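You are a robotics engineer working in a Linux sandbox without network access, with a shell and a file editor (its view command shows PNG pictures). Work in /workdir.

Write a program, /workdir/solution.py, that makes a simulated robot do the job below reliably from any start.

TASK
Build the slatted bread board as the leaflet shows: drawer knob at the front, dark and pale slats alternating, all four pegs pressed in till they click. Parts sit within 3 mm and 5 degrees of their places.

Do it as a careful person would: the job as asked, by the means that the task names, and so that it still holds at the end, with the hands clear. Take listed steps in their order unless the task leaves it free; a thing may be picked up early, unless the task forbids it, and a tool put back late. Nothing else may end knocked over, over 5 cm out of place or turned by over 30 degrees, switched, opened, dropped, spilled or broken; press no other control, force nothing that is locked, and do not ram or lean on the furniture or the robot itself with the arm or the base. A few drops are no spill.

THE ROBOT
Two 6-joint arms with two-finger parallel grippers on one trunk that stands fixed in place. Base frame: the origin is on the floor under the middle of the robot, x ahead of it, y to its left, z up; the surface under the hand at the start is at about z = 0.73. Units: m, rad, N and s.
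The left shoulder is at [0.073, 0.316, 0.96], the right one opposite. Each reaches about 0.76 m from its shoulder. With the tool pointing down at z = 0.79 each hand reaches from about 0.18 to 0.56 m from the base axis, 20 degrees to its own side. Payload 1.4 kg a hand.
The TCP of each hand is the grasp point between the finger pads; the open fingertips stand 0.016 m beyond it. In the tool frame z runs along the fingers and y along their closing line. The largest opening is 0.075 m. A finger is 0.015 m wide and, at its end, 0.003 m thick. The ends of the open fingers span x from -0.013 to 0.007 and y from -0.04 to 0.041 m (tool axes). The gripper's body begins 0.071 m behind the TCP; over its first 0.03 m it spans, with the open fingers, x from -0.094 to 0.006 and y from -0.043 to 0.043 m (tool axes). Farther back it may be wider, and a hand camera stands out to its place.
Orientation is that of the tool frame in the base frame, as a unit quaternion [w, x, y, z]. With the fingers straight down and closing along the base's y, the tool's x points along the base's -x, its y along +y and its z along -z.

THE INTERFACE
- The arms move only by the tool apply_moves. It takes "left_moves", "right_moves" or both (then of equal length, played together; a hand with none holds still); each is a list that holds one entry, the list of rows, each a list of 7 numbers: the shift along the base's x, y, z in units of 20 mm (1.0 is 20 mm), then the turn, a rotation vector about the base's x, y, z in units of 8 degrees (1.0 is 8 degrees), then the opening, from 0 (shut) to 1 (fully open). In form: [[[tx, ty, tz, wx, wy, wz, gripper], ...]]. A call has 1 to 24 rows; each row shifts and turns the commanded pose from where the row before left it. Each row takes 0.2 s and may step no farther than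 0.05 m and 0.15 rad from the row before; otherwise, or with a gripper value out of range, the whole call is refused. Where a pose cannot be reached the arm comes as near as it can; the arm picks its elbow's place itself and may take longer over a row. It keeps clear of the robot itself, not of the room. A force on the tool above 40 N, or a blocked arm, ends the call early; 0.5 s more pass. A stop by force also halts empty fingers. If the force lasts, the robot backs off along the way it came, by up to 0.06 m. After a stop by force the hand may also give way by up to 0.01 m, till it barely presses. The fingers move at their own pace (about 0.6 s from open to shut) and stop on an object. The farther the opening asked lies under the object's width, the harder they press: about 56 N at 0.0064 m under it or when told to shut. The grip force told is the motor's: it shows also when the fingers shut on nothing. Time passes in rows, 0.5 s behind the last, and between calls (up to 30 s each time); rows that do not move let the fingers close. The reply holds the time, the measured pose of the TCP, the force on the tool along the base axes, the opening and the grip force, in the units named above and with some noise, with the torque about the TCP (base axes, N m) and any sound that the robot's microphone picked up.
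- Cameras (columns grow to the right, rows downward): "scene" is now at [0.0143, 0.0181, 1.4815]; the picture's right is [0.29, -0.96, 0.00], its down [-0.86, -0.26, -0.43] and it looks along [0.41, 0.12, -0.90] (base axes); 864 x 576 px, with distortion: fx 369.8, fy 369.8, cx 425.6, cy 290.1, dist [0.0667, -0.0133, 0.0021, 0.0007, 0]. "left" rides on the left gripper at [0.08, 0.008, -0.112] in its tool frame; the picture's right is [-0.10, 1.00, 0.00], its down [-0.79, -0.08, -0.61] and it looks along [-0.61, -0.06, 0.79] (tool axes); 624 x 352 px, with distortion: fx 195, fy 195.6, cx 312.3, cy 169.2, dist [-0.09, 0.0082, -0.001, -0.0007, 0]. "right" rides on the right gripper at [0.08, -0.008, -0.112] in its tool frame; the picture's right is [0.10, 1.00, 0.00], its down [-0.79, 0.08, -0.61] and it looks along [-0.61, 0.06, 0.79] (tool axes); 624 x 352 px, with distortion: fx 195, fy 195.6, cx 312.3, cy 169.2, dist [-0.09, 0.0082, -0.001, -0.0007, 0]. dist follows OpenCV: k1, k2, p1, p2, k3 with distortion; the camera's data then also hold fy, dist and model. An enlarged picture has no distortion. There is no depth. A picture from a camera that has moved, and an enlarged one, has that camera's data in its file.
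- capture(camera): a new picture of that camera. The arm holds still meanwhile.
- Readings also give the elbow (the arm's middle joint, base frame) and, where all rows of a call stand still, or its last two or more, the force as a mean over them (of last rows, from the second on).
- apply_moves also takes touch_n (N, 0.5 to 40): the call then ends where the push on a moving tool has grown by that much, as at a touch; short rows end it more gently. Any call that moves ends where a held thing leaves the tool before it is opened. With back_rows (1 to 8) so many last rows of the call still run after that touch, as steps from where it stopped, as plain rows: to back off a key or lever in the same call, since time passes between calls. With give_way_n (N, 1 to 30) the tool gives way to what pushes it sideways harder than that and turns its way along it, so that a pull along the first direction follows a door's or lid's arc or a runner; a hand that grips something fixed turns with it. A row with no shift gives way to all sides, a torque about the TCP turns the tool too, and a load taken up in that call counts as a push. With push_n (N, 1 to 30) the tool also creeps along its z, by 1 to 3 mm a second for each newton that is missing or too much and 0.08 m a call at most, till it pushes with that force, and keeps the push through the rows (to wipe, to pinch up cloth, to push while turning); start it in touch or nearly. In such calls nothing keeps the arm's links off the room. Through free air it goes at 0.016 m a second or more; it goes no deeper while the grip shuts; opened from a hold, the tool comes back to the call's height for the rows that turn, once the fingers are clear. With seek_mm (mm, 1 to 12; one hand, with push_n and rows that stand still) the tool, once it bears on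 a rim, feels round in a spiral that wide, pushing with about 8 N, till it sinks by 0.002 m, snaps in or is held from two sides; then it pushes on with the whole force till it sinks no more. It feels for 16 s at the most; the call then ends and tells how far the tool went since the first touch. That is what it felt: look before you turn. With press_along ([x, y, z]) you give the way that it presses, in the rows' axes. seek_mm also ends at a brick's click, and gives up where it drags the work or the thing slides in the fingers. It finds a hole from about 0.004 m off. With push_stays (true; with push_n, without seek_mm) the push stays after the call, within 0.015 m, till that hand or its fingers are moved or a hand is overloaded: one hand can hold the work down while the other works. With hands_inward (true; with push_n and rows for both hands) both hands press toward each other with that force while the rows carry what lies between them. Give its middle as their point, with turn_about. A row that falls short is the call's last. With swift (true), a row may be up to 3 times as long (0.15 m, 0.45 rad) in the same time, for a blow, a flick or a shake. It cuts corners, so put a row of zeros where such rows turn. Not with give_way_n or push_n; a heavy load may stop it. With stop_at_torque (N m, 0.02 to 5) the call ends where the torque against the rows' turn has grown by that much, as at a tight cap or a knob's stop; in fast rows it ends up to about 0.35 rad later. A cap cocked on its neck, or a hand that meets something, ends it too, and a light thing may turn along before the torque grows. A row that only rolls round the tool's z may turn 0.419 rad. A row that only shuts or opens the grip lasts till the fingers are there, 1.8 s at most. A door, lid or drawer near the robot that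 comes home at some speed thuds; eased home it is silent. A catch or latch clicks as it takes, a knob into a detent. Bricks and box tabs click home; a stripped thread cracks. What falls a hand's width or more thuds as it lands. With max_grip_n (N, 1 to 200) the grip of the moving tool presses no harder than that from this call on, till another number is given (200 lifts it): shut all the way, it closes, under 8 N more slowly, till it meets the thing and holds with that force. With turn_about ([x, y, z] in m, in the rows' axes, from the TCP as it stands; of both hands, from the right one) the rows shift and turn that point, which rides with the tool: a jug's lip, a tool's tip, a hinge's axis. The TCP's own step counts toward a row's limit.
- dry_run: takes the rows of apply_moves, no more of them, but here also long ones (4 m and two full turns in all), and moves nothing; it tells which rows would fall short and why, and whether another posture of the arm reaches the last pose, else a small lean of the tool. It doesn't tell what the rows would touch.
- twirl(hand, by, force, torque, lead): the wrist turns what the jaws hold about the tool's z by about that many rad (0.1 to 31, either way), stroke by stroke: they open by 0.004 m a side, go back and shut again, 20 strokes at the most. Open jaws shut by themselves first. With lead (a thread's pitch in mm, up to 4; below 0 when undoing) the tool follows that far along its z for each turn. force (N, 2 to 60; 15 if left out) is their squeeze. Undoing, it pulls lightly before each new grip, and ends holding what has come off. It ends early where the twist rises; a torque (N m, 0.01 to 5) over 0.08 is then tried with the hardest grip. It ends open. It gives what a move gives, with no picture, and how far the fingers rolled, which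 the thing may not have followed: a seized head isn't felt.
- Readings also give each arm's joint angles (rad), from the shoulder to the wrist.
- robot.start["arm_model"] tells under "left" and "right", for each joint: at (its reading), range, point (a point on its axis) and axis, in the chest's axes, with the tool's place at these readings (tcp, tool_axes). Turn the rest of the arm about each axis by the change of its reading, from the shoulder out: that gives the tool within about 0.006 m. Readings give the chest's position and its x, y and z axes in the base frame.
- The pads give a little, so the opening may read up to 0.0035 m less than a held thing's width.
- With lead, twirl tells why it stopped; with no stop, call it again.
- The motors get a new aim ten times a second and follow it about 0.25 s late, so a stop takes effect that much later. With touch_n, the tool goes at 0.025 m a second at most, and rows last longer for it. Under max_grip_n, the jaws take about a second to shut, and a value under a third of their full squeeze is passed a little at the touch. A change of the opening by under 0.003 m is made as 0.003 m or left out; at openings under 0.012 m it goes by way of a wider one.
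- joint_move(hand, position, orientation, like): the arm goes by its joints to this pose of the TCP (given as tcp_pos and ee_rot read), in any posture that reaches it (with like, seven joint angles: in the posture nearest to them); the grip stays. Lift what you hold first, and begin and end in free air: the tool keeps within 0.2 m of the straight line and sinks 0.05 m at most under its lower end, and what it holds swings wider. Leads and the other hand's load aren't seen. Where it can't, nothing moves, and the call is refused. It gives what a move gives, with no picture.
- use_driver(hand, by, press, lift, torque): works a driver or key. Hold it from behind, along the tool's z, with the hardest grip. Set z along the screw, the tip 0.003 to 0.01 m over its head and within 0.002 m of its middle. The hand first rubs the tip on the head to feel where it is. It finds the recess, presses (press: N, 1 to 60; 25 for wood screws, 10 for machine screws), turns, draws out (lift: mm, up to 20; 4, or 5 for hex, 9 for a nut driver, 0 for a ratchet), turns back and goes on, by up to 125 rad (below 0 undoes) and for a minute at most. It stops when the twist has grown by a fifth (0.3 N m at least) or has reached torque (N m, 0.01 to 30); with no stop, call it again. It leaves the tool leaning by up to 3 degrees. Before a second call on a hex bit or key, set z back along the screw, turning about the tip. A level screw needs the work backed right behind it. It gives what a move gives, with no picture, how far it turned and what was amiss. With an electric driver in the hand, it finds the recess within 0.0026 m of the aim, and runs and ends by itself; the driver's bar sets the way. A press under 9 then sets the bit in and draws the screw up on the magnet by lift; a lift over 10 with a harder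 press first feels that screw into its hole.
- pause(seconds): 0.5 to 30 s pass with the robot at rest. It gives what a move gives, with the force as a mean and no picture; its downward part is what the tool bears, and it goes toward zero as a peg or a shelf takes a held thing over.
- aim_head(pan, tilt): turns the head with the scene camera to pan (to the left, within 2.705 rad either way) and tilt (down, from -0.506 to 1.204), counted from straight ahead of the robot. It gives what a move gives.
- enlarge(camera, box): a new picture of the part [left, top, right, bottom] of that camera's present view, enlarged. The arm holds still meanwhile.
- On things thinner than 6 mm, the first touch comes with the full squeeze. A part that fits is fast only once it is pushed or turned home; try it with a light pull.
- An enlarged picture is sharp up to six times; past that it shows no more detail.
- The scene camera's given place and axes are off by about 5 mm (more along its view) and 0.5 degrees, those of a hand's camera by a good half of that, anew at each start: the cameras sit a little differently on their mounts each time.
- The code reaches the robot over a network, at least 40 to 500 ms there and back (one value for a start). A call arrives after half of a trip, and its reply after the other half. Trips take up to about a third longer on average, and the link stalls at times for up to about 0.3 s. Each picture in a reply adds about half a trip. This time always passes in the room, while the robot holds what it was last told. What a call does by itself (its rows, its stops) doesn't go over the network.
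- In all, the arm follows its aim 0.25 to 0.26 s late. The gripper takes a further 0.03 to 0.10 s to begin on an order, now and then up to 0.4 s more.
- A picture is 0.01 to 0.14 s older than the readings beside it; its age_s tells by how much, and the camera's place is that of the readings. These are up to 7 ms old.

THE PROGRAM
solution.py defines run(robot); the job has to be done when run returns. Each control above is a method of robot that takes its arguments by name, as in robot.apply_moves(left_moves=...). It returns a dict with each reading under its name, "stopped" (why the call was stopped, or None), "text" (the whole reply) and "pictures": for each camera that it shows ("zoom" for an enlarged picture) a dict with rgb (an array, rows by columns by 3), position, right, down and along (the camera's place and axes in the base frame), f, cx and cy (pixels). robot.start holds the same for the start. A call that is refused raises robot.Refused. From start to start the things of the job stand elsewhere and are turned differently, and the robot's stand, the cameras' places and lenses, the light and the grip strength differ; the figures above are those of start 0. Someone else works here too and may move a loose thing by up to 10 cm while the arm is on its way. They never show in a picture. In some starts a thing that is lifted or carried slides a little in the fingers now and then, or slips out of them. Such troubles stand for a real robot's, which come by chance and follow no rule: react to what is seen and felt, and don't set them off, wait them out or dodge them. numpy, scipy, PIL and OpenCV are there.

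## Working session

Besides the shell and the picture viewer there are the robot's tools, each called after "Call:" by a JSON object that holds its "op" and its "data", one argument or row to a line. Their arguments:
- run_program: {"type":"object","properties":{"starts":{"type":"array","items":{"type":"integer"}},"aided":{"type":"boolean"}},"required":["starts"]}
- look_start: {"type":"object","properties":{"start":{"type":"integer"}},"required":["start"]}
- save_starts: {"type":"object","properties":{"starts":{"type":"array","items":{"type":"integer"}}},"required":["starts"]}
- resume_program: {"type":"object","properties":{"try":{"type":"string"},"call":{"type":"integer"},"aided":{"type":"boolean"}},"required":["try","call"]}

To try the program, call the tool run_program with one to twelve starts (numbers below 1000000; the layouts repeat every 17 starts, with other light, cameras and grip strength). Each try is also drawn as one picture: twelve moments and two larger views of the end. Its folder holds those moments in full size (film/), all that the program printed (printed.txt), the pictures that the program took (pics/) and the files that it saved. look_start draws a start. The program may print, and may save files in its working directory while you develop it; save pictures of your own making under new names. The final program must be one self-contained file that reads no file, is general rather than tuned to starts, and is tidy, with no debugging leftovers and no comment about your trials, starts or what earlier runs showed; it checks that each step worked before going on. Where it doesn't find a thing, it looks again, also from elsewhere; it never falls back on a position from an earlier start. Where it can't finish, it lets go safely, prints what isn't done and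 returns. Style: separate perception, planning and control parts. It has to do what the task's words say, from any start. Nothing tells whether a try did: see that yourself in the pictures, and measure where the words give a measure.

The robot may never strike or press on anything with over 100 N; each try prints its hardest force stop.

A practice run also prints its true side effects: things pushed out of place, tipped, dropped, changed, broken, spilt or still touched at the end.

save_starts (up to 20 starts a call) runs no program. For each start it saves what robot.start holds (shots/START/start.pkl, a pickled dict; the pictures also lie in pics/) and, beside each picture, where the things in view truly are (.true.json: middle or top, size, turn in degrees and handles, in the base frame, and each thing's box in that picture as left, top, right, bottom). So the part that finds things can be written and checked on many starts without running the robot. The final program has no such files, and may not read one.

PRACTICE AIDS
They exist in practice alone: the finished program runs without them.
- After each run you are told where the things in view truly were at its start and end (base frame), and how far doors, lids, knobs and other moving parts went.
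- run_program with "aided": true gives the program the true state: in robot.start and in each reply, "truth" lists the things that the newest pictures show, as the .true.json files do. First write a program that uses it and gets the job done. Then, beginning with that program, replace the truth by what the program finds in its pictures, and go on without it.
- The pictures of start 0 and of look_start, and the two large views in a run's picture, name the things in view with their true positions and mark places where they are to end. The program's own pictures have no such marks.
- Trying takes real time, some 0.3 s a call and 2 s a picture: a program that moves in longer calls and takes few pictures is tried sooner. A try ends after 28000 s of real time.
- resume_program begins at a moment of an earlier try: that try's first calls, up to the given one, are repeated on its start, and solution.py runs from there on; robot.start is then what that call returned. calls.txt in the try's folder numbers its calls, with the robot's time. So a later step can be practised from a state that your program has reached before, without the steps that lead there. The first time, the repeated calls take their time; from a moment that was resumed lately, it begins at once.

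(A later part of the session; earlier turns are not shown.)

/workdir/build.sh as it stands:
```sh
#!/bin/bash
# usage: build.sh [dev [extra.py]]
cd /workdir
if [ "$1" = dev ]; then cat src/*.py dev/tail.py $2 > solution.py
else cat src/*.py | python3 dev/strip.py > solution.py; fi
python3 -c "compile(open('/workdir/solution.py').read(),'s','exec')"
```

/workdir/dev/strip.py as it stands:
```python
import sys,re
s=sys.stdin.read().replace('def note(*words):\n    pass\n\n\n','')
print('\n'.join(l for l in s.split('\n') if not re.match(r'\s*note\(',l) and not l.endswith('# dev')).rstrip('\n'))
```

```bash
cd /workdir && grep -v "try\|look?" runs/017_start120/notes.txt | awk '$1>=160 && $1<=270' | cut -c1-170; cat dev/t53.py
```

```text
161 233 seen base 0.81 0.81 [-0.4 -0.5 -0.   0.   0.  -0. ]
162 233 second [  0.8 804. ] [-0.4  0.6  1.5]
162 233 held 0.80 [26 30] [-0.2  0.  -0.   0.1 -0.2  0.2]
164 236 seen base 0.83 0.83 [-0.4 -0.2  0.  -0.   0.  -0.1]
165 236 second [  0.8 782. ] [-0.9  0.7  1.4]
165 236 held 0.77 [32 30] [-0.2 -0.  -0.   0.1 -0.   0.1]
167 239 aimed [ 0.1  0.2 -0.5 -0.1  0.1 -0.6]
169 248 felt [ 0.3  0.3  1.7 -0.3  0.3  1.4]
170 248 held 0.87 [23] [-0.   0.3 -0.  -0.  -0.1 -0.1]
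170 248 gate 2.30 [-1.  -0.9  0.  -1.6 -0.9  0.5 -1.6 -0.9  0.4]
172 251 MOVE dark slat 5 left 0.04 0 False w 12.00 p 0.00
175 260 seen dark 0.81 0.81 [ 0.2 -0.6  0.  -0.  -0.  -0. ]
177 262 seen dark 0.87 0.87 [-0.  -0.2  0.  -0.  -0.  -0.1]
179 264 shut 10.90 [-0.3  0.5 -0.2  0.1 -0.1 -0.3]
181 266 held 1.00 [30] [-0.3 -0.1  0.1  0.   0.  -0.2]
184 275 seen base 0.81 0.81 [ 0.3  0.4 -0.   0.  -0.   0.1]
185 275 second [  0.8 610. ] [-0.5  0.3  1.3]
185 275 held 1.00 [30 15] [-0.  -0.   0.1  0.   0.   0.1]
187 278 seen base 0.77 0.78 [-0.1  0.2  0.   0.   0.  -0. ]
188 278 second [  0.8 597. ] [-0.7  0.1  1.2]
188 278 held 0.92 [38 10] [ 0.  -0.2  0.1  0.   0.4 -0.1]
189 281 aimed [-0.1  0.4  0.2  0.1  0.4 -0.4]
191 289 felt [ 0.6  0.3 -0.6  0.5  0.3 -0.8]
192 289 held 1.00 [25] [-0.8  0.2  0.1 -0.   0.2 -0.2]
192 289 gate 2.30 [ 0.  -0.2 -1.1 -0.3 -0.2 -1.1 -0.2 -0.2 -1.1]
194 292 MOVE dark slat 3 left 0.04 0 False w 12.00 p 0.00
197 301 seen dark 0.85 0.85 [ 0.4 -0.3  0.  -0.  -0.   0. ]
199 303 seen dark 0.78 0.78 [-0.2 -0.2  0.  -0.  -0.  -0.1]
201 306 shut 10.90 [-0.6 -0.4 -0.3  0.  -0.   0. ]
203 307 held 0.97 [31] [ 0.1 -0.1 -0.   0.   0.1  0.3]
206 316 seen base 0.88 0.87 [ 0.8  0.2  0.  -0.  -0.   0.1]
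207 316 second [  0.7 853. ] [ 0.3 -0.3  0.9]
207 316 held 0.73 [ 31 159] [-0.   0.   0.5  0.5  0.4  0. ]
210 320 seen base 0.89 0.89 [0.1 0.  0.  0.  0.  0. ]
211 320 second [  0.7 817. ] [ 0.5 -0.2  0.9]
211 320 held 0.74 [ 36 166] [-0.   0.   0.2  0.5 -0.  -0.1]
213 323 aimed [ 0.1 -0.  -1.   0.5 -0.  -0.5]
215 332 felt [ 1.1 -0.4 -1.2  0.4 -0.5  0.5]
216 332 held 0.93 [30] [-0.9  0.1  0.1 -0.   0.2 -0.1]
216 332 gate 2.30 [-0.5 -0.8  0.3 -0.6 -0.8  0.9 -0.6 -0.9  0.8]
218 335 MOVE dark slat 1 left 0.04 0 False w 12.00 p 0.00
220 339 seen dark 0.68 0.68 [ 0.2 -0.2  0.   0.   0.   0.1]
222 341 seen dark 0.66 0.66 [-0.3  0.3  0.   0.  -0.  -0.1]
224 344 shut 10.90 [-0.4  0.3 -0.3  0.1 -0.1  0.2]
226 346 held 1.00 [31] [ 0.4 -0.2  0.   0.   0.1  0.3]
228 351 seen base 0.75 0.75 [-0.1 -0.4  0.  -0.   0.  -0.1]
229 351 second [  0.7 714. ] [0.2 0.2 0.3]
229 351 held 0.82 [ 30 167] [ 0.1 -0.   0.1  0.6  0.4  0. ]
231 354 seen base 0.85 0.85 [-0.3  0.2  0.  -0.   0.   0.1]
232 354 second [  0.7 734. ] [-0.   0.   0.5]
232 354 held 0.71 [ 34 173] [-0.1  0.   0.1  0.4  0.2 -0. ]
234 358 aimed [ 0.  -0.  -0.1  0.5  0.   0.3]
236 366 felt [ 1.2 -1.3  0.1  1.2 -1.3 -1.3]
237 366 held 0.90 [30] [-0.5  0.1  0.1 -0.   0.3 -0.2]
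237 366 gate 2.30 [-0.3 -0.7 -0.8 -0.6 -0.7 -0.6 -0.4 -0.7 -0.8]
241 374 board 0.79 [ 0.   0.   0.   0.  -0.  -0.1] [-0.   0.  -0.2]
241 374 check drawer 0.79 [0.1 0.2 0.2]
241 374 check dark 0.95 [-2.9  1.   1.6]
241 374 check dark 0.99 [-0.1  0.  -0.1]
241 374 check dark 0.97 [ 0.2 -0.   0.1]
241 374 check dark 0.96 [-0.4  0.   0. ]
241 374 SETBACK a part isn't in its place
245 374 board 0.90 [-0.1  0.   0.   0.  -0.  -0. ] [-0.1  0.  -0. ]
245 374 check drawer 0.82 [0.4 0.2 0.1]
245 374 gone dark [  1. 201.] 0 [481.6  69.4 772.2]
245 374 found dark [477.2  69.6 778.9] 179.80 [-0.2  4.  57.2]
245 374 MOVE dark slat 7 left 0.10 0 False w 12.00 p 0.00
247 386 seen dark 0.96 0.96 [-1.5 -0.4 -1.6 -0.1  2.5 -0. ]
249 388 seen dark 0.95 0.95 [ 0.3  0.2  0.6  0.2  0.2 -0.1]
251 391 shut 10.90 [ 0.   0.4 -0.5 -0.  -0.1 -0.2]
253 393 held 0.96 [27] [-1.   0.  -0.2 -0.  -0.   0.1]
255 396 seen base 0.81 0.80 [-0.3  0.2 -0.   0.   0.   0.2]
256 396 second [   0.8 1074. ] [-0.2 -0.4  0.9]
256 396 held 0.73 [25 30] [-0.4 -0.1 -0.1  0.1 -0.1  0.2]
258 399 seen base 0.78 0.79 [-0.6  0.1 -0.  -0.  -0.  -0. ]
259 399 second [   0.8 1029. ] [-0.9 -0.6  1. ]
259 399 held 0.85 [29 30] [-0.3  0.1 -0.1  0.  -0.1  0.1]
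262 403 aimed [-0.4  0.3  0.3  0.1  0.3 -0.6]
264 411 felt [2.8 1.  5.5 2.2 1.  3.7]
265 411 held 0.81 [27] [-0.5 -0.   0.1 -0.   0.  -0.1]
265 411 pivoted [2.1 0.2 5.8 0.7 0.2 3.5]
268 416 seen base 0.77 0.77 [ 0.3 -0.7  0.   0.   0.  -0.1]
269 416 second [   0.8 1146. ] [-0.7 -0.4  0.3]
269 416 held 0.82 [28 44] [-0.1  0.1  1.3  0.1  1.4 -0.3]
# truth of named things relative to the base (base frame: x right, y back)
from lib import *
run,name=sys.argv[1:3]; calls=[]
for a in sys.argv[3:]: calls+=list(range(int(a.split('-')[0]),int(a.split('-')[-1])+1))
S,L=pickle.load(open(f'/workdir/runs/{run}/log.pkl','rb')); B=None
for k,r in enumerate([S]+[x[2] for x in L]):
    for t in r.get('truth',[]):
        if 'base' in t['name']: B=t
    if k in calls:
        yaw=(B['yaw']+90+90)%180-180; R=rotation(UP*yaw*DEG)
        out=[]
        for t in r.get('truth',[]):
            if name in t['name']:
                p=(np.array(t['centre'])-np.r_[B['centre'][:2],0.73])@R*1e3
                if name=='base': p=np.array(t['centre'])*1e3
                if name=='base' or np.abs(p[:2]).max()<float(os.environ.get('R',140)): out.append('(%.0f %.0f %.0f) y%.0f t%d'%(*p,(t['yaw']-(yaw if name!='base' else 0)+90)%180-90,t['tilt']))
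        print(k,L[k-1][0][:5],*out,r.get('heard') or '',r.get('stopped') or '')
```

```bash
cd /workdir && grep -v "try\|look?" runs/017_start129/notes.txt | awk '$1>=10 && $1<=150' | cut -c1-170
```

```text
11 9 MOVE right rail right 7.26 0 True w 24.00 p 0.00
19 31 seen rail 0.82 0.83 [ 0.2 -0.2  0.  -0.  -0.  -0.2]
21 33 seen rail 0.91 0.90 [-0.1  0.   0.  -0.  -0.   0. ]
24 37 shut 23.70 [-0.2  0.5  1.2 -0.2 -0.1 -0.1]
25 39 STOP stopped in row 6 (right hand): the held thing left the tool; the commanded pose is now the
25 39 SETBACK the rail slipped out of the fingers
32 44 board 0.85 [-0.  0.  0.  0.  0. -0.] [-0.  0. -0.]
32 44 gone rail [  0.1 552. ] 0 [ 370.  -138.7  799.3]
32 44 found rail [ 366.  -139.9  755. ] -90.12 [-0.   0.  57.3]
32 44 MOVE right rail right 7.74 0 True w 24.00 p 10.00
34 52 seen rail 0.82 0.84 [ 0.1 -0.6  0.  -0.  -0.  -0.4]
36 54 seen rail 0.85 0.85 [-0.   0.2  0.  -0.  -0.   0. ]
39 58 shut 23.80 [ 0.4  0.2 -0.2  0.1  0.1 -0. ]
41 60 held 0.93 [86] [ 0.6 -0.2 -0.1  0.1  2.2 -0.1]
43 63 held 0.80 [89] [-0.1  0.  -0.2 -0.   0.5  0.1]
48 70 MOVE right rail right 1.17 0 False w 24.00 p 5.00
51 77 seen rail 0.65 0.65 [ 0.2 -0.2 -0.  -0.   0.  -0.1]
53 79 seen rail 0.51 0.51 [ 0.2  0.   0.  -0.   0.  -0. ]
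55 82 shut 23.80 [ 0.1 -0.  -0.6 -0.1 -0.  -0.1]
57 84 held 0.64 [103] [-2.4 -0.1 -0.8 -0.1 -0.2  0. ]
57 84 slid? 0.65 [102] [-1.4  0.2 -1.9  0.3 -1.  -0.2]
59 90 seen base 0.81 0.82 [ 0.7  0.3  0.  -0.   0.   0.1]
60 90 second [  1. 287.] [ 0.9 -0.3  1.2]
60 90 held 0.63 [97 13] [ 0.2  0.  -0.6 -0.1  3.5 -0. ]
60 90 slid? 0.89 [77  4] [-0.2 -0.1 -0.8 -0.8  4.4  0.1]
63 93 seen base 0.94 0.94 [-0.3  0.2  0.   0.   0.  -0. ]
64 93 second [  1. 280.] [ 0.7 -0.5  0.8]
64 93 held 0.72 [149   0] [-0.5 -0.1  0.6 -0.1  0.4  0.2]
67 96 aimed [0.3 0.3 1.1 0.2 0.1 0.1]
68 98 felt [-0.9  0.7  4.3 -1.  -0.3  5. ]
69 98 gate 2.50 [ 0.2 -0.5  7.1  0.1 -0.6  7.2  0.1 -0.5  7.1]
71 108 felt [-1.8  0.5 -1.1 -1.8  1.3  0.5]
72 108 gate 2.50 [-0.5 -0.6  1.2 -0.5 -0.1  1.7 -0.6 -0.6  1.2]
74 112 MOVE left rail right 7.05 0 False w 24.00 p 30.00
76 115 seen rail 0.98 0.97 [-0.6  0.2  0.  -0.  -0.   0. ]
78 117 seen rail 0.99 0.99 [-0.2 -0.1  0.  -0.  -0.  -0. ]
80 120 shut 23.80 [-0.2 -0.2  0.4  0.1 -0.1 -0.2]
82 122 held 1.00 [75] [ 0.4 -0.  -0.8  0.  -0.1 -0.4]
84 127 seen base 0.91 0.91 [ 0.2 -0.4  0.   0.  -0.  -0.2]
85 127 second [  0.5 216. ] [-0.8 -0.3  1.3]
85 127 held 0.47 [75 47] [-0.  -0.2 -0.1 -0.1  0.   0. ]
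85 127 slid? 0.51 [73 47] [ 0.  -0.4 -0.1 -0.9  0.  -0. ]
87 130 seen base 0.97 0.97 [ 0.1 -0.5  0.  -0.   0.  -0. ]
88 130 second [  0.5 241. ] [-0.7  0.1  1.1]
88 130 held 0.50 [103  52] [-0.1  0.1  0.4  0.  -0.4 -0.2]
88 130 slid? 0.46 [105  51] [-0.2  1.2  0.7 -2.8 -0.8  2.9]
91 134 aimed [-0.4  0.  -1.6 -0.4 -0.5 -0.4]
92 136 felt [ 1.2 -0.5  0.7  1.3  0.1  1.9]
93 136 gate 2.50 [ 0.1 -0.   0.3  0.1  0.1  0.8  0.2  0.1  0.9]
97 144 board 0.78 [-0.6  0.2 -0.   0.  -0.   0.1] [ 0.1 -0.1 -0.1]
97 144 check rail 0.75 [-1.6 -0.2 -0.2]
97 144 check rail 0.74 [-0.  -0.2  0. ]
97 144 DRAG left 1.05 [  8.7 -90.6  -0.1  -0.    0.    1.9]
105 156 seen base 0.88 0.88 [ 0.3  0.5  0.   0.  -0.   0.2]
107 158 seen base 0.89 0.89 [ 0.4 -0.4  0.   0.  -0.  -0.1]
109 161 shut 23.80 [ 0.2  0.4 -1.  -0.1 -0.1 -0.1]
109 161 slid [  7.9 -90.7  -0.1  -0.    0.    1.8] [17.4 -7.4 -1.7] [18.2 44.3  1.3] [ 3.1 -1.1  1.6]
110 162 slid [  5.6 -88.6  -0.1   0.    0.    2. ] [-4.1  0.8  0.9] [-1.8 -5.6  0.7] [ 5.5 -1.8  0.3]
111 164 slid [  4.6 -82.8  -0.1   0.    0.    1.4] [ 28.3 -13.5  -1.3] [33.1 80.7  4.4] [ 6.7 -0.3  0.8]
112 165 slid [  0.9 -78.8  -0.1   0.    0.    0. ] [-19.7   7.5   3. ] [-19.1 -39.7  -2.1] [2.6 1.4 0.9]
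113 166 slid [ -0.7 -70.2  -0.1   0.    0.   -1. ] [-6.2  0.3 -0.8] [-1.3 -3.4 -2.1] [ 8.  -0.1  1.8]
114 167 slid [ -1.9 -59.   -0.1   0.    0.   -1.7] [ 30.8 -16.3  -2.9] [40.7 92.   0.2] [ 7.7 -0.1  2.4]
115 168 slid [ -1.8 -48.9  -0.1   0.    0.   -1.6] [ 1.8 -4.3  1.5] [10.4 17.6 -3.1] [3.6 0.6 1.5]
116 169 slid [ -0.9 -36.2  -0.1   0.    0.   -1. ] [-8.   0.3 -0. ] [-0.9 -7.9 -3.9] [ 9.4 -0.2  2.8]
117 170 slid [  0.1 -22.   -0.1   0.    0.   -0.6] [-3.  -2.5 -2.1] [ 6.   3.8 -3.2] [ 6.9 -0.6  1.3]
118 171 slid [  0.7 -10.3  -0.1   0.    0.   -0.3] [-16.3   1.8   1. ] [ -5.8 -30.2  -4.2] [ 6.8 -0.7  2.1]
119 172 slid [ 0.   2.8 -0.1  0.   0.   0.4] [ 10.9 -12.2  -5.4] [29.9 39.2 -0.6] [ 7.3 -2.1  1.7]
124 180 board 0.71 [-1.5  7.3  0.   0.   0.   1.8] [  7.  -86.2   3.3]
124 180 check rail 0.74 [-0.1 -0.1 -0. ]
124 180 check rail 0.74 [-1.2 -0.1 -0.8]
124 180 SETBACK a part isn't in its place
128 180 board 0.73 [-0.3  0.2  0.   0.  -0.  -0.1] [-0.3  0.2 -0.1]
128 180 MOVE left rail left 0.00 0 False w 24.00 p 0.00
130 187 seen rail 0.88 0.88 [ 4.8 -0.   0.3  0.2 -7.7 -0.1]
132 190 seen rail 0.88 0.88 [-0.1  0.3 -0.1  0.1 -0.2  0.1]
134 193 shut 23.70 [ 0.9  1.6 -0.7 -0.4 -0.1  0.2]
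136 195 held 0.90 [101] [-0.1 -0.3  1.2  0.3 -0.1  0.4]
138 197 seen base 0.88 0.87 [-0.   0.1  0.   0.  -0.   0.1]
139 197 second [  0.8 449. ] [-0.8 -0.1  1.4]
139 197 held 0.77 [94 51] [-0.3  0.   0.3  0.1  0.2 -0.2]
141 199 seen base 0.92 0.92 [-0.4  0.2  0.  -0.  -0.  -0.1]
142 199 second [  0.8 446. ] [-1.2 -0.3  1.7]
142 199 held 0.77 [124  52] [-0.1  0.1  0.4  0.1  0.1  0. ]
145 203 aimed [ 0.3 -0.   0.5  0.4 -0.5  0.6]
146 205 felt [-0.5 -0.8 -0.6 -0.4 -1.6 -0.4]
147 205 gate 2.50 [-0.2 -0.5 -0.1 -0.1 -0.7  0.1 -0.1 -0.6  0.1]
```

```bash
cd /workdir/dev && python3 t53.py 017_start120 "dark" 167-176 184 206 241 | cut -c1-200; python3 t53.py 017_start129 "notched" 105 109-124 | cut -c1-200; python3 t53.py 017_start129 base 105 109-124 | cut -c1-100
```

```text
167 apply (2 77 64) y0 t28  
168 apply (0 74 55) y0 t13  
169 apply (0 77 49) y-1 t4  
170 enlar (0 77 49) y-1 t4  
171 apply (0 77 49) y-1 t4  
172 apply (0 77 49) y-1 t4  
173 apply (0 77 49) y-1 t4  
174 apply (0 77 49) y-1 t4  
175 enlar (0 77 49) y-1 t4  
176 apply (0 77 49) y-1 t4  
184 enlar (0 77 49) y-1 t4 (1 26 81) y0 t29  
206 enlar (-1 76 49) y-1 t4 (0 26 42) y0 t0 (2 -24 79) y0 t27  
241 enlar (-1 77 49) y-1 t4 (-1 27 42) y0 t0 (1 -26 42) y0 t0 (-0 -78 42) y0 t0  
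105 enlar (89 0 31) y0 t0 (-88 -0 31) y0 t0  
109 apply (89 0 31) y0 t0 (-88 -0 31) y0 t0  
110 apply (89 0 31) y0 t0 (-88 -1 32) y0 t0  
111 apply (88 1 31) y0 t0 (-88 -2 31) y0 t1  
112 apply (88 0 31) y0 t0 (-88 -0 32) y-1 t0  
113 apply (88 -0 31) y0 t0 (-88 -1 31) y-1 t0  
114 apply (87 0 31) y0 t0 (-88 -0 31) y-1 t0  
115 apply (88 0 31) y0 t0 (-88 -0 31) y-1 t0  
116 apply (88 2 31) y1 t0 (-88 -1 31) y0 t0  
117 apply (87 1 31) y0 t0 (-88 0 31) y-1 t0  
118 apply (88 -0 31) y0 t0 (-88 0 31) y-1 t0  
119 apply (88 0 31) y0 t0 (-88 -0 31) y-1 t0  
120 apply (88 0 31) y0 t0 (-88 -0 31) y-1 t0  
121 apply (88 0 31) y0 t0 (-88 -0 31) y0 t0  
122 apply (88 0 31) y0 t0 (-88 -0 31) y0 t0  
123 apply (88 0 31) y0 t0 (-88 -0 31) y0 t0  
124 enlar (88 0 31) y0 t0 (-88 -0 31) y0 t0  
105 enlar (489 31 741) y88 t0  
109 apply (489 31 741) y88 t0  
110 apply (489 31 741) y88 t0  
111 apply (486 31 741) y89 t0  
112 apply (482 30 741) y-89 t0  
113 apply (475 29 741) y-88 t0  
114 apply (464 28 741) y-87 t0  
115 apply (454 28 741) y-87 t0  
116 apply (441 28 741) y-88 t0  
117 apply (427 28 741) y-88 t0  
118 apply (415 29 741) y-88 t0  
119 apply (403 28 741) y-89 t0  
120 apply (403 28 741) y-89 t0  
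121 apply (403 28 741) y-89 t0  
122 apply (403 28 741) y-89 t0  
123 apply (403 28 741) y-89 t0  
124 enlar (403 28 741) y-89 t0  
```

```bash
cd /workdir/dev && cat > t104.py <<'EOF'
from snaplib import *
for d in sorted(glob.glob('/workdir/runs/01[0-9]_*')):
    run=os.path.basename(d)
    if not os.path.exists(d+'/notes.txt'): continue
    notes=open(d+'/notes.txt').read().split('\n')
    for i,l in enumerate(notes):
        if 'slipped' in l and 'SETBACK' in l:
            prev=[x for x in notes[:i] if 'STOP' not in x and 'SOUND' not in x][-1]
            shut=[x for x in notes[:i] if ' shut ' in x][-1]
            nxt=[x for x in notes[i:i+12] if 'found' in x][:1]
            print(run,l.split()[0],l.split()[4],'| calls since shut',int(l.split()[0])-int(shut.split()[0]),'s',int(l.split()[1])-int(shut.split()[1]),'|',prev.split()[2],'|',nxt[0][8:80] if nxt else '')
EOF
python3 t104.py
```

```text
010_start11 65 rail | calls since shut 3 s 8 | held | ound rail [397.4 -75.6 761.1] 34.46 [-0.  -0.  57.3]
010_start11 211 drawer | calls since shut 3 s 7 | held | found drawer [ 318.5 -269.8  755. ] -164.29 [ 0.  -0.  57.3]
010_start6 65 rail | calls since shut 1 s 2 | shut | ound rail [452.1 -20.8 761.1] 44.08 [-0.  -0.  57.3]
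012_start34 62 rail | calls since shut 3 s 7 | held | ound rail [443.8 274.8 768.3] -88.77 [ 0.7 -0.7 57.3]
012_start43 94 back | calls since shut 1 s 2 | shut | found back [555.1 425.7 755. ] -0.20 [ 0.  -0.  57.3]
013_start55 356 pale | calls since shut 3 s 8 | held | 
013_start63 141 back | calls since shut 3 s 5 | held | found back [536.1 404.5 755. ] -6.68 [ 0.  -0.  57.3]
013_start66 442 keeper | calls since shut 1 s 2 | shut | found keeper [ 480.8 -276.4  750.5] -1.54 [-0.   0.  57.3]
015_start74 118 back | calls since shut 3 s 7 | held | found back [447.7 227.8 778.9] 75.69 [  2.  -18.6  54.2]
015_start76 198 drawer | calls since shut 3 s 4 | held | found drawer [ 336.9 -161.9  755. ] -90.01 [-0.  -0.  57.3]
015_start79 204 dark | calls since shut 3 s 5 | slid? | found dark [260.1 316.9 752. ] -0.67 [ 0.  -0.  57.3]
015_start81 64 rail | calls since shut 3 s 5 | held | und rail [ 417.3 -215.3  755. ] -108.69 [ 0.   0.  57.3]
015_start81 428 keeper | calls since shut 1 s 2 | shut | found keeper [ 577.8 -334.4  752.4] 164.12 [-9.6 -2.6 56.4]
016_start105 35 rail | calls since shut 3 s 6 | held | 
016_start108 410 keeper | calls since shut 1 s 2 | shut | 
016_start116 402 keeper | calls since shut 1 s 2 | shut | 
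017_start124 382 keeper | calls since shut 1 s 1 | shut | found keeper [ 590.5 -276.1  750.5] 2.71 [-0.   0.  57.3]
017_start124 414 keeper | calls since shut 3 s 4 | held | found keeper [ 371.8 -155.3  742.5] 88.36 [-0.   0.  57.3]
017_start125 210 dark | calls since shut 3 s 5 | held | found dark [348.7 362.3 752. ] 0.19 [ 0.  -0.  57.3]
017_start129 25 rail | calls since shut 1 s 2 | shut | und rail [ 366.  -139.9  755. ] -90.12 [-0.   0.  57.3]
017_start134 457 keeper | calls since shut 1 s 1 | shut | found keeper [ 528.4 -285.7  750.5] 176.94 [ 0.  -0.  57.3]
```

```bash
cd /workdir && grep -v "try\|look?" runs/017_start134/notes.txt | awk '$1>=195 && $1<=300' | cut -c1-150; cd dev; python3 t53.py 017_start134 "dark" 211-215 225-228 238-241 261-264 275-278 288-291| cut -c1-200
```

```text
196 305 seen dark 0.84 0.84 [ 0.2  0.5  0.  -0.   0.  -0. ]
198 308 seen dark 0.90 0.90 [-0.2 -0.2  0.  -0.  -0.   0.1]
200 311 shut 11.00 [ 0.6 -0.6 -0.4 -0.2  0.   0. ]
202 313 held 0.97 [39] [ 0.2 -0.2 -0.2 -0.   0.1  0.3]
205 322 seen base 0.91 0.91 [ 0.3  0.  -0.   0.  -0.   0.1]
206 322 second [  0.8 821. ] [ 0.5  0.1 -0.1]
206 322 held 0.85 [35 37] [-0.2 -0.1 -0.1  0.  -0.2  0.1]
208 326 seen base 0.93 0.93 [-0.1 -0.2  0.  -0.  -0.  -0.1]
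209 326 second [  0.8 797. ] [ 0.2  0.2 -0.1]
209 326 held 0.70 [33 37] [-0.  -0.   0.1  0.1 -0.  -0.1]
212 330 aimed [-0.3  0.4 -0.6  0.7  0.4 -0.2]
214 339 felt [-2.3  1.5  8.4 -1.5  1.5  7.9]
215 339 held 0.76 [38] [ 0.1  0.2  0.  -0.  -0.8 -0.2]
215 339 pivoted [-2.2 -0.7  7.9 -3.4 -0.7 10.5]
218 343 seen base 0.90 0.90 [ 0.3 -0.1 -0.   0.   0.   0.1]
219 343 second [  0.8 865. ] [ 0.5  0.3 -0.6]
219 343 held 0.88 [39 65] [-0.5  0.1  0.8 -0.   0.9 -0.1]
221 346 seen base 0.90 0.90 [-0.3 -0.5  0.  -0.  -0.  -0.1]
222 346 second [  0.8 852. ] [ 0.1  0.6 -0.7]
222 346 held 0.80 [49 52] [ 0.1 -0.   0.  -0.1  0.2 -0.1]
225 351 aimed [-0.8  0.2 -1.2 -0.4  0.2 -1. ]
227 358 felt [ 0.4 -1.7  2.8 -0.1 -1.7  4.5]
228 358 held 0.97 [30] [-0.5  0.  -0.  -0.  -1.6 -0.1]
228 358 pivoted [-0.  -1.6 -0.5 -1.1 -1.5  7.6]
231 364 seen base 0.90 0.90 [ 0.1  0.2 -0.   0.   0.   0.1]
232 364 second [  0.8 804. ] [ 0.3  0.5 -0.6]
232 364 held 0.93 [36 37] [ 0.5 -0.1 -0.1  0.1 -0.5  0.2]
234 367 seen base 0.90 0.90 [-0.3  0.1  0.  -0.  -0.  -0.1]
235 367 second [  0.8 785. ] [ 0.   0.4 -0.4]
235 367 held 0.92 [39 32] [ 0.  -0.1 -0.1  0.1 -0.4  0. ]
236 370 aimed [-0.3 -0.5 -0.   0.  -0.5  0.1]
238 379 felt [ 1.1  0.4 -0.1  0.8  0.3 -0.5]
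239 379 held 0.92 [24] [-0.   0.   0.1 -0.  -0.1 -0.1]
239 379 gate 2.90 [-0.6 -0.5 -1.6 -1.  -0.5 -1.5 -0.8 -0.5 -1.5]
241 382 MOVE dark slat 5 left 0.07 0 False w 12.00 p 0.00
244 391 seen dark 0.86 0.86 [-0.  -0.2  0.  -0.  -0.   0. ]
246 393 seen dark 0.91 0.93 [-0.1  0.2  0.  -0.  -0.  -0.1]
248 396 shut 11.00 [-0.1 -0.2  0.1  0.   0.  -0.1]
250 398 held 1.00 [25] [ 0.3 -0.1  0.   0.   0.2  0.4]
253 407 seen base 0.86 0.86 [ 0.3  0.4 -0.  -0.   0.  -0.1]
254 407 second [  0.7 620. ] [ 0.  -0.1 -1.7]
254 407 held 0.86 [22 15] [ 0.2 -0.2  0.1  0.1  0.5 -0.5]
257 411 seen base 0.87 0.87 [-0.4  0.2 -0.  -0.  -0.  -0. ]
258 411 second [  0.7 591. ] [-0.4 -0.3 -0.9]
258 411 held 0.68 [29  8] [ 0.1 -0.   0.3 -0.   0.3  0.1]
258 411 slid? 0.96 [47  8] [-0.1  0.2 -2.3 -0.5  8.7  0.3]
261 416 aimed [ 2.5 -2.6  0.7  3.  -2.5  2.9]
263 425 felt [ 2.2  0.3 10.2  3.4  0.3  8.4]
264 425 held 0.71 [21] [-0.3  0.3 -0.1 -0.   0.4  0. ]
264 425 pivoted [ 4.1 -2.3 14.1  4.7 -2.3 11.8]
267 429 seen base 0.90 0.90 [ 0.2 -0.  -0.  -0.   0.  -0. ]
268 429 second [  0.7 729. ] [-0.1 -0.2 -1.2]
268 429 held 0.79 [23 29] [-0.5  0.2 -0.1 -0.1 -0.1  0.4]
271 433 seen base 0.85 0.85 [ 0.1 -0.2  0.  -0.   0.  -0. ]
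272 433 second [  0.7 699. ] [-0.1  0.  -1.2]
272 433 held 0.80 [32 23] [ 0.2  0.1 -0.1 -0.  -0.1 -0. ]
275 438 aimed [-0.3 -0.3  0.   0.4 -0.3  0. ]
277 446 felt [ 0.8 -1.2  4.   1.3 -1.2  5.4]
278 446 held 0.80 [25] [-0.   0.2 -0.  -0.  -1.  -0.2]
278 446 pivoted [ 0.8 -2.5  3.7  0.6 -2.5  9. ]
281 451 seen base 0.84 0.84 [-0.1  0.1 -0.  -0.   0.   0. ]
282 451 second [  0.7 593. ] [-0.2 -0.2 -1.9]
282 451 held 0.95 [25 19] [ 0.1 -0.1 -0.   0.1  0.  -0.3]
284 454 seen base 0.85 0.86 [-0.6  0.4  0.  -0.   0.   0. ]
285 454 second [  0.7 582. ] [-0.7 -0.6 -1.6]
285 454 held 1.00 [37 13] [-0.1 -0.1 -0.2  0.  -0.3 -0.1]
288 459 aimed [-0.4  0.6 -1.2  0.   0.5 -1.6]
290 468 felt [-0.2  1.4  2.2  0.4  1.4 -0.1]
291 468 held 1.00 [20] [ 0.   0.1  0.  -0.  -0.2 -0. ]
291 468 gate 2.90 [ 0.4 -0.   2.   0.3 -0.1  0.9  0.3  0.1  1. ]
293 472 MOVE dark slat 3 left 0.04 0 False w 12.00 p 0.00
295 475 seen dark 0.65 0.65 [ 0.   0.2 -0.   0.   0.   0.1]
297 478 seen dark 0.64 0.64 [-0.1 -0.1 -0.   0.  -0.  -0.1]
300 482 shut 10.90 [-0.5  0.1  0.4 -0.2 -0.1  0.1]
211 apply (1 76 63) y-1 t28  
212 apply (2 77 63) y0 t28  
213 apply (-0 72 55) y-1 t13  
214 apply (-1 75 54) y-1 t1  
215 enlar (-1 75 54) y-1 t1  
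225 apply (2 75 62) y0 t21  
226 apply (1 77 52) y-1 t6  
227 apply (1 77 49) y0 t4  
228 enlar (1 77 49) y0 t4  
238 apply (-0 78 43) y-1 t1  
239 enlar (-0 78 43) y-1 t1  
240 apply (-0 78 42) y-1 t0  
241 apply (-0 78 42) y-1 t0  
261 apply (5 32 60) y4 t29 (-0 78 42) y-1 t0  
262 apply (2 30 54) y1 t14 (-0 78 42) y-1 t0  
263 apply (2 31 54) y0 t1 (-0 78 42) y-1 t0  
264 enlar (2 31 54) y0 t1 (-0 78 42) y-1 t0  
275 apply (3 26 61) y-1 t20 (-0 78 42) y-1 t0  
276 apply (2 25 50) y0 t7 (-0 78 42) y0 t0  
277 apply (2 27 48) y-1 t4 (-0 78 42) y-1 t0  
278 enlar (2 27 48) y-1 t4 (-0 78 42) y-1 t0  
288 apply (3 28 60) y-1 t28 (-0 78 42) y-1 t0  
289 apply (-1 25 52) y0 t15 (-0 77 42) y0 t0  
290 apply (-1 26 43) y0 t1 (-0 78 42) y0 t0  
291 enlar (-1 26 43) y0 t1 (-0 78 42) y0 t0  
```

```bash
cd /workdir && grep -v "try\|look?" runs/017_start123/notes.txt | awk '$1>=275 && $1<=360' | cut -c1-150; cd dev; python3 t53.py 017_start123 "pale" 291-295 304-308 317-322 | cut -c1-200
```

```text
275 436 second [  0.8 971. ] [-0.1 -1.4  1.5]
275 436 held 0.85 [56 32] [-0.2  0.1 -0.1  0.2  0.4  0.3]
278 441 aimed [-0.1  0.6 -0.5 -0.   0.7 -0.1]
280 450 felt [-0.   0.1  3.1  0.3  0.1  3.2]
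281 450 held 0.94 [32] [-0.  -0.2  0.2 -0.  -0.6 -0.1]
281 450 gate 2.30 [0.8 0.6 3.5 0.9 0.6 3.9 1.  0.7 3.5]
284 455 seen base 0.89 0.89 [ 0.4 -0.6  0.  -0.  -0.   0. ]
285 455 second [   0.8 1153. ] [ 0.4 -0.7  1.6]
285 455 held 0.32 [ 31 178] [ 0.9 -0.1  0.9  0.   1.4 -0.5]
285 455 slid? 0.95 [ 40 175] [ 1.6  0.1  4.9  2.5  3.9 -0.9]
288 459 seen base 0.83 0.83 [-0.2  0.1  0.  -0.  -0.   0. ]
289 459 second [   0.8 1130. ] [ 0.2 -0.8  1.6]
289 459 held 0.98 [ 75 173] [ 0.2 -0.   0.1 -0.   0.1  0. ]
292 464 aimed [-1.3 -0.4 -0.6 -0.6 -0.3 -0.6]
294 472 felt [ 1.1 -1.2  2.2  1.3 -1.1 -0.6]
295 472 held 1.00 [26] [ 0.  -0.1 -0.1 -0.  -1.8 -0.1]
295 472 pivoted [ 0.7 -0.4  6.6 -0.3 -0.4 -1.7]
298 477 seen base 0.90 0.90 [ 0.5 -0.1  0.   0.  -0.  -0. ]
299 477 second [   0.8 1148. ] [ 0.8 -0.9  1.5]
299 477 held 0.97 [ 34 172] [-0.2  0.1  0.   0.1  1.8 -0.2]
301 480 seen base 0.84 0.84 [-0.2  0.3  0.   0.   0.   0.1]
302 480 second [   0.8 1143. ] [ 0.9 -1.2  1.1]
302 480 held 0.98 [ 70 162] [0.1 0.  0.2 0.  0.1 0. ]
305 485 aimed [-0.2  0.  -0.9  0.5  0.3 -1. ]
307 493 felt [ 1.6 -2.4  2.7  1.3 -2.2 -0. ]
308 493 held 1.00 [27] [-0.  -0.1 -0.1 -0.  -1.8 -0.1]
308 493 pivoted [ 1.3 -1.   7.4 -0.5 -1.  -1.3]
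311 498 seen base 0.89 0.89 [ 0.9  0.6  0.   0.  -0.  -0.2]
312 498 second [   0.8 1014. ] [ 1.3 -1.5  1.8]
312 498 held 0.99 [38 32] [ 1.2 -0.1 -0.5 -0.1  0.6 -0.2]
315 503 seen base 0.88 0.88 [-0.1  0.3  0.   0.  -0.   0.1]
316 503 second [  0.8 976. ] [ 1.4 -1.8  1.7]
316 503 held 0.99 [46 32] [-0.   0.1 -0.6 -0.1  0.3  0.1]
319 508 aimed [ 0.2  0.6 -0.6 -0.5  0.9 -0.5]
321 517 felt [-1.9 -1.1  6.2 -2.4 -0.7  5.8]
322 517 held 1.00 [35] [ 0.2 -0.3  0.  -0.1  3.8  0.3]
322 517 pivoted [-0.7  0.4 -0.9 -1.5  0.4 11. ]
323 519 SETBACK the pale didn't go in
327 527 held 0.97 [30] [-0.   0.1 -0.3  0.  -0.7 -0.3]
336 538 board 0.89 [-1.5 -2.3 -0.   0.   0.  -0. ] [ 0.1 -0.5  0.2]
336 538 check drawer 0.89 [-0.4  0.4  0.1]
336 538 check pale 1.00 [ 0.1  0.1 -0. ]
336 538 MOVE pale slat 4 left 0.38 0 False w 12.00 p 0.00
338 546 seen pale 1.00 1.00 [-0.  -0.1  0.   0.   0.  -0.1]
340 549 seen pale 1.00 1.00 [ 0.3  0.   0.  -0.   0.   0.2]
342 552 shut 10.70 [-0.4 -0.5 -0.3 -0.1  0.3  0.1]
344 554 held 1.00 [18] [ 0.6 -0.2  0.2  0.   0.1  0.2]
346 558 seen base 0.85 0.85 [-0.8  1.   0.   0.   0.   0.2]
347 558 second [  0.7 769. ] [-0.8 -1.   1. ]
347 558 held 1.00 [26 16] [ 0.  -0.2  0.1  0.   0.1 -0.2]
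349 562 seen base 0.91 0.91 [ 0.2  0.1  0.   0.  -0.  -0. ]
350 562 second [  0.7 769. ] [-0.7 -1.   1.1]
350 562 held 1.00 [35 16] [ 0.2  0.1  0.2  0.  -0.  -0.1]
351 565 aimed [-0.2  0.1  0.2 -0.2  0.2  1.2]
353 573 felt [-0.9  0.   0.2 -0.8  0.1 -1.3]
354 573 held 1.00 [19] [ 0.2 -0.1  0.  -0.  -0.2 -0. ]
354 573 gate 2.30 [-0.6  0.2 -0.1 -0.6  0.3 -0.9 -0.6  0.2 -0.2]
356 577 MOVE pale slat 2 left 4.30 -8 False w 12.00 p 15.00
358 581 seen pale 0.93 0.93 [ 0.4  0.1  0.   0.  -0.   0.1]
360 583 seen pale 0.92 0.92 [ 0.3 -0.2  0.   0.  -0.  -0. ]
291 apply (2 -0 63) y1 t24 (0 53 42) y0 t0  
292 apply (1 -1 62) y0 t24 (0 53 42) y0 t0  
293 apply (-1 1 49) y0 t10 (-1 53 42) y0 t0  
294 apply (-1 0 44) y0 t4 (-1 53 42) y0 t0  
295 enlar (-1 0 44) y0 t4 (-1 53 42) y0 t0  
304 apply (2 -3 61) y0 t24 (-1 52 42) y0 t0  
305 apply (2 -2 61) y0 t24 (-1 52 42) y0 t0  
306 apply (-1 2 52) y1 t13 (-1 52 42) y0 t0  
307 apply (0 0 44) y0 t4 (-1 52 42) y0 t0  
308 enlar (0 0 44) y0 t4 (-1 52 42) y0 t0  
317 apply (3 3 63) y1 t25 (-1 52 42) y0 t0  
318 apply (2 2 62) y1 t24 (-1 52 42) y0 t0  
319 apply (2 2 62) y1 t24 (-1 52 42) y0 t0  
320 apply (-2 -4 55) y0 t13 (-1 52 42) y0 t0  
321 apply (-2 -1 48) y1 t6 (-1 52 42) y0 t0  
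322 enlar (-2 -1 48) y1 t6 (-1 52 42) y0 t0  
```

```bash
cd /workdir && ./build.sh dev && rm -f runs/00*/log.pkl; df -h /workdir | tail -1
```

```text
/dev/vda        252G   31G   51G  38% /
```

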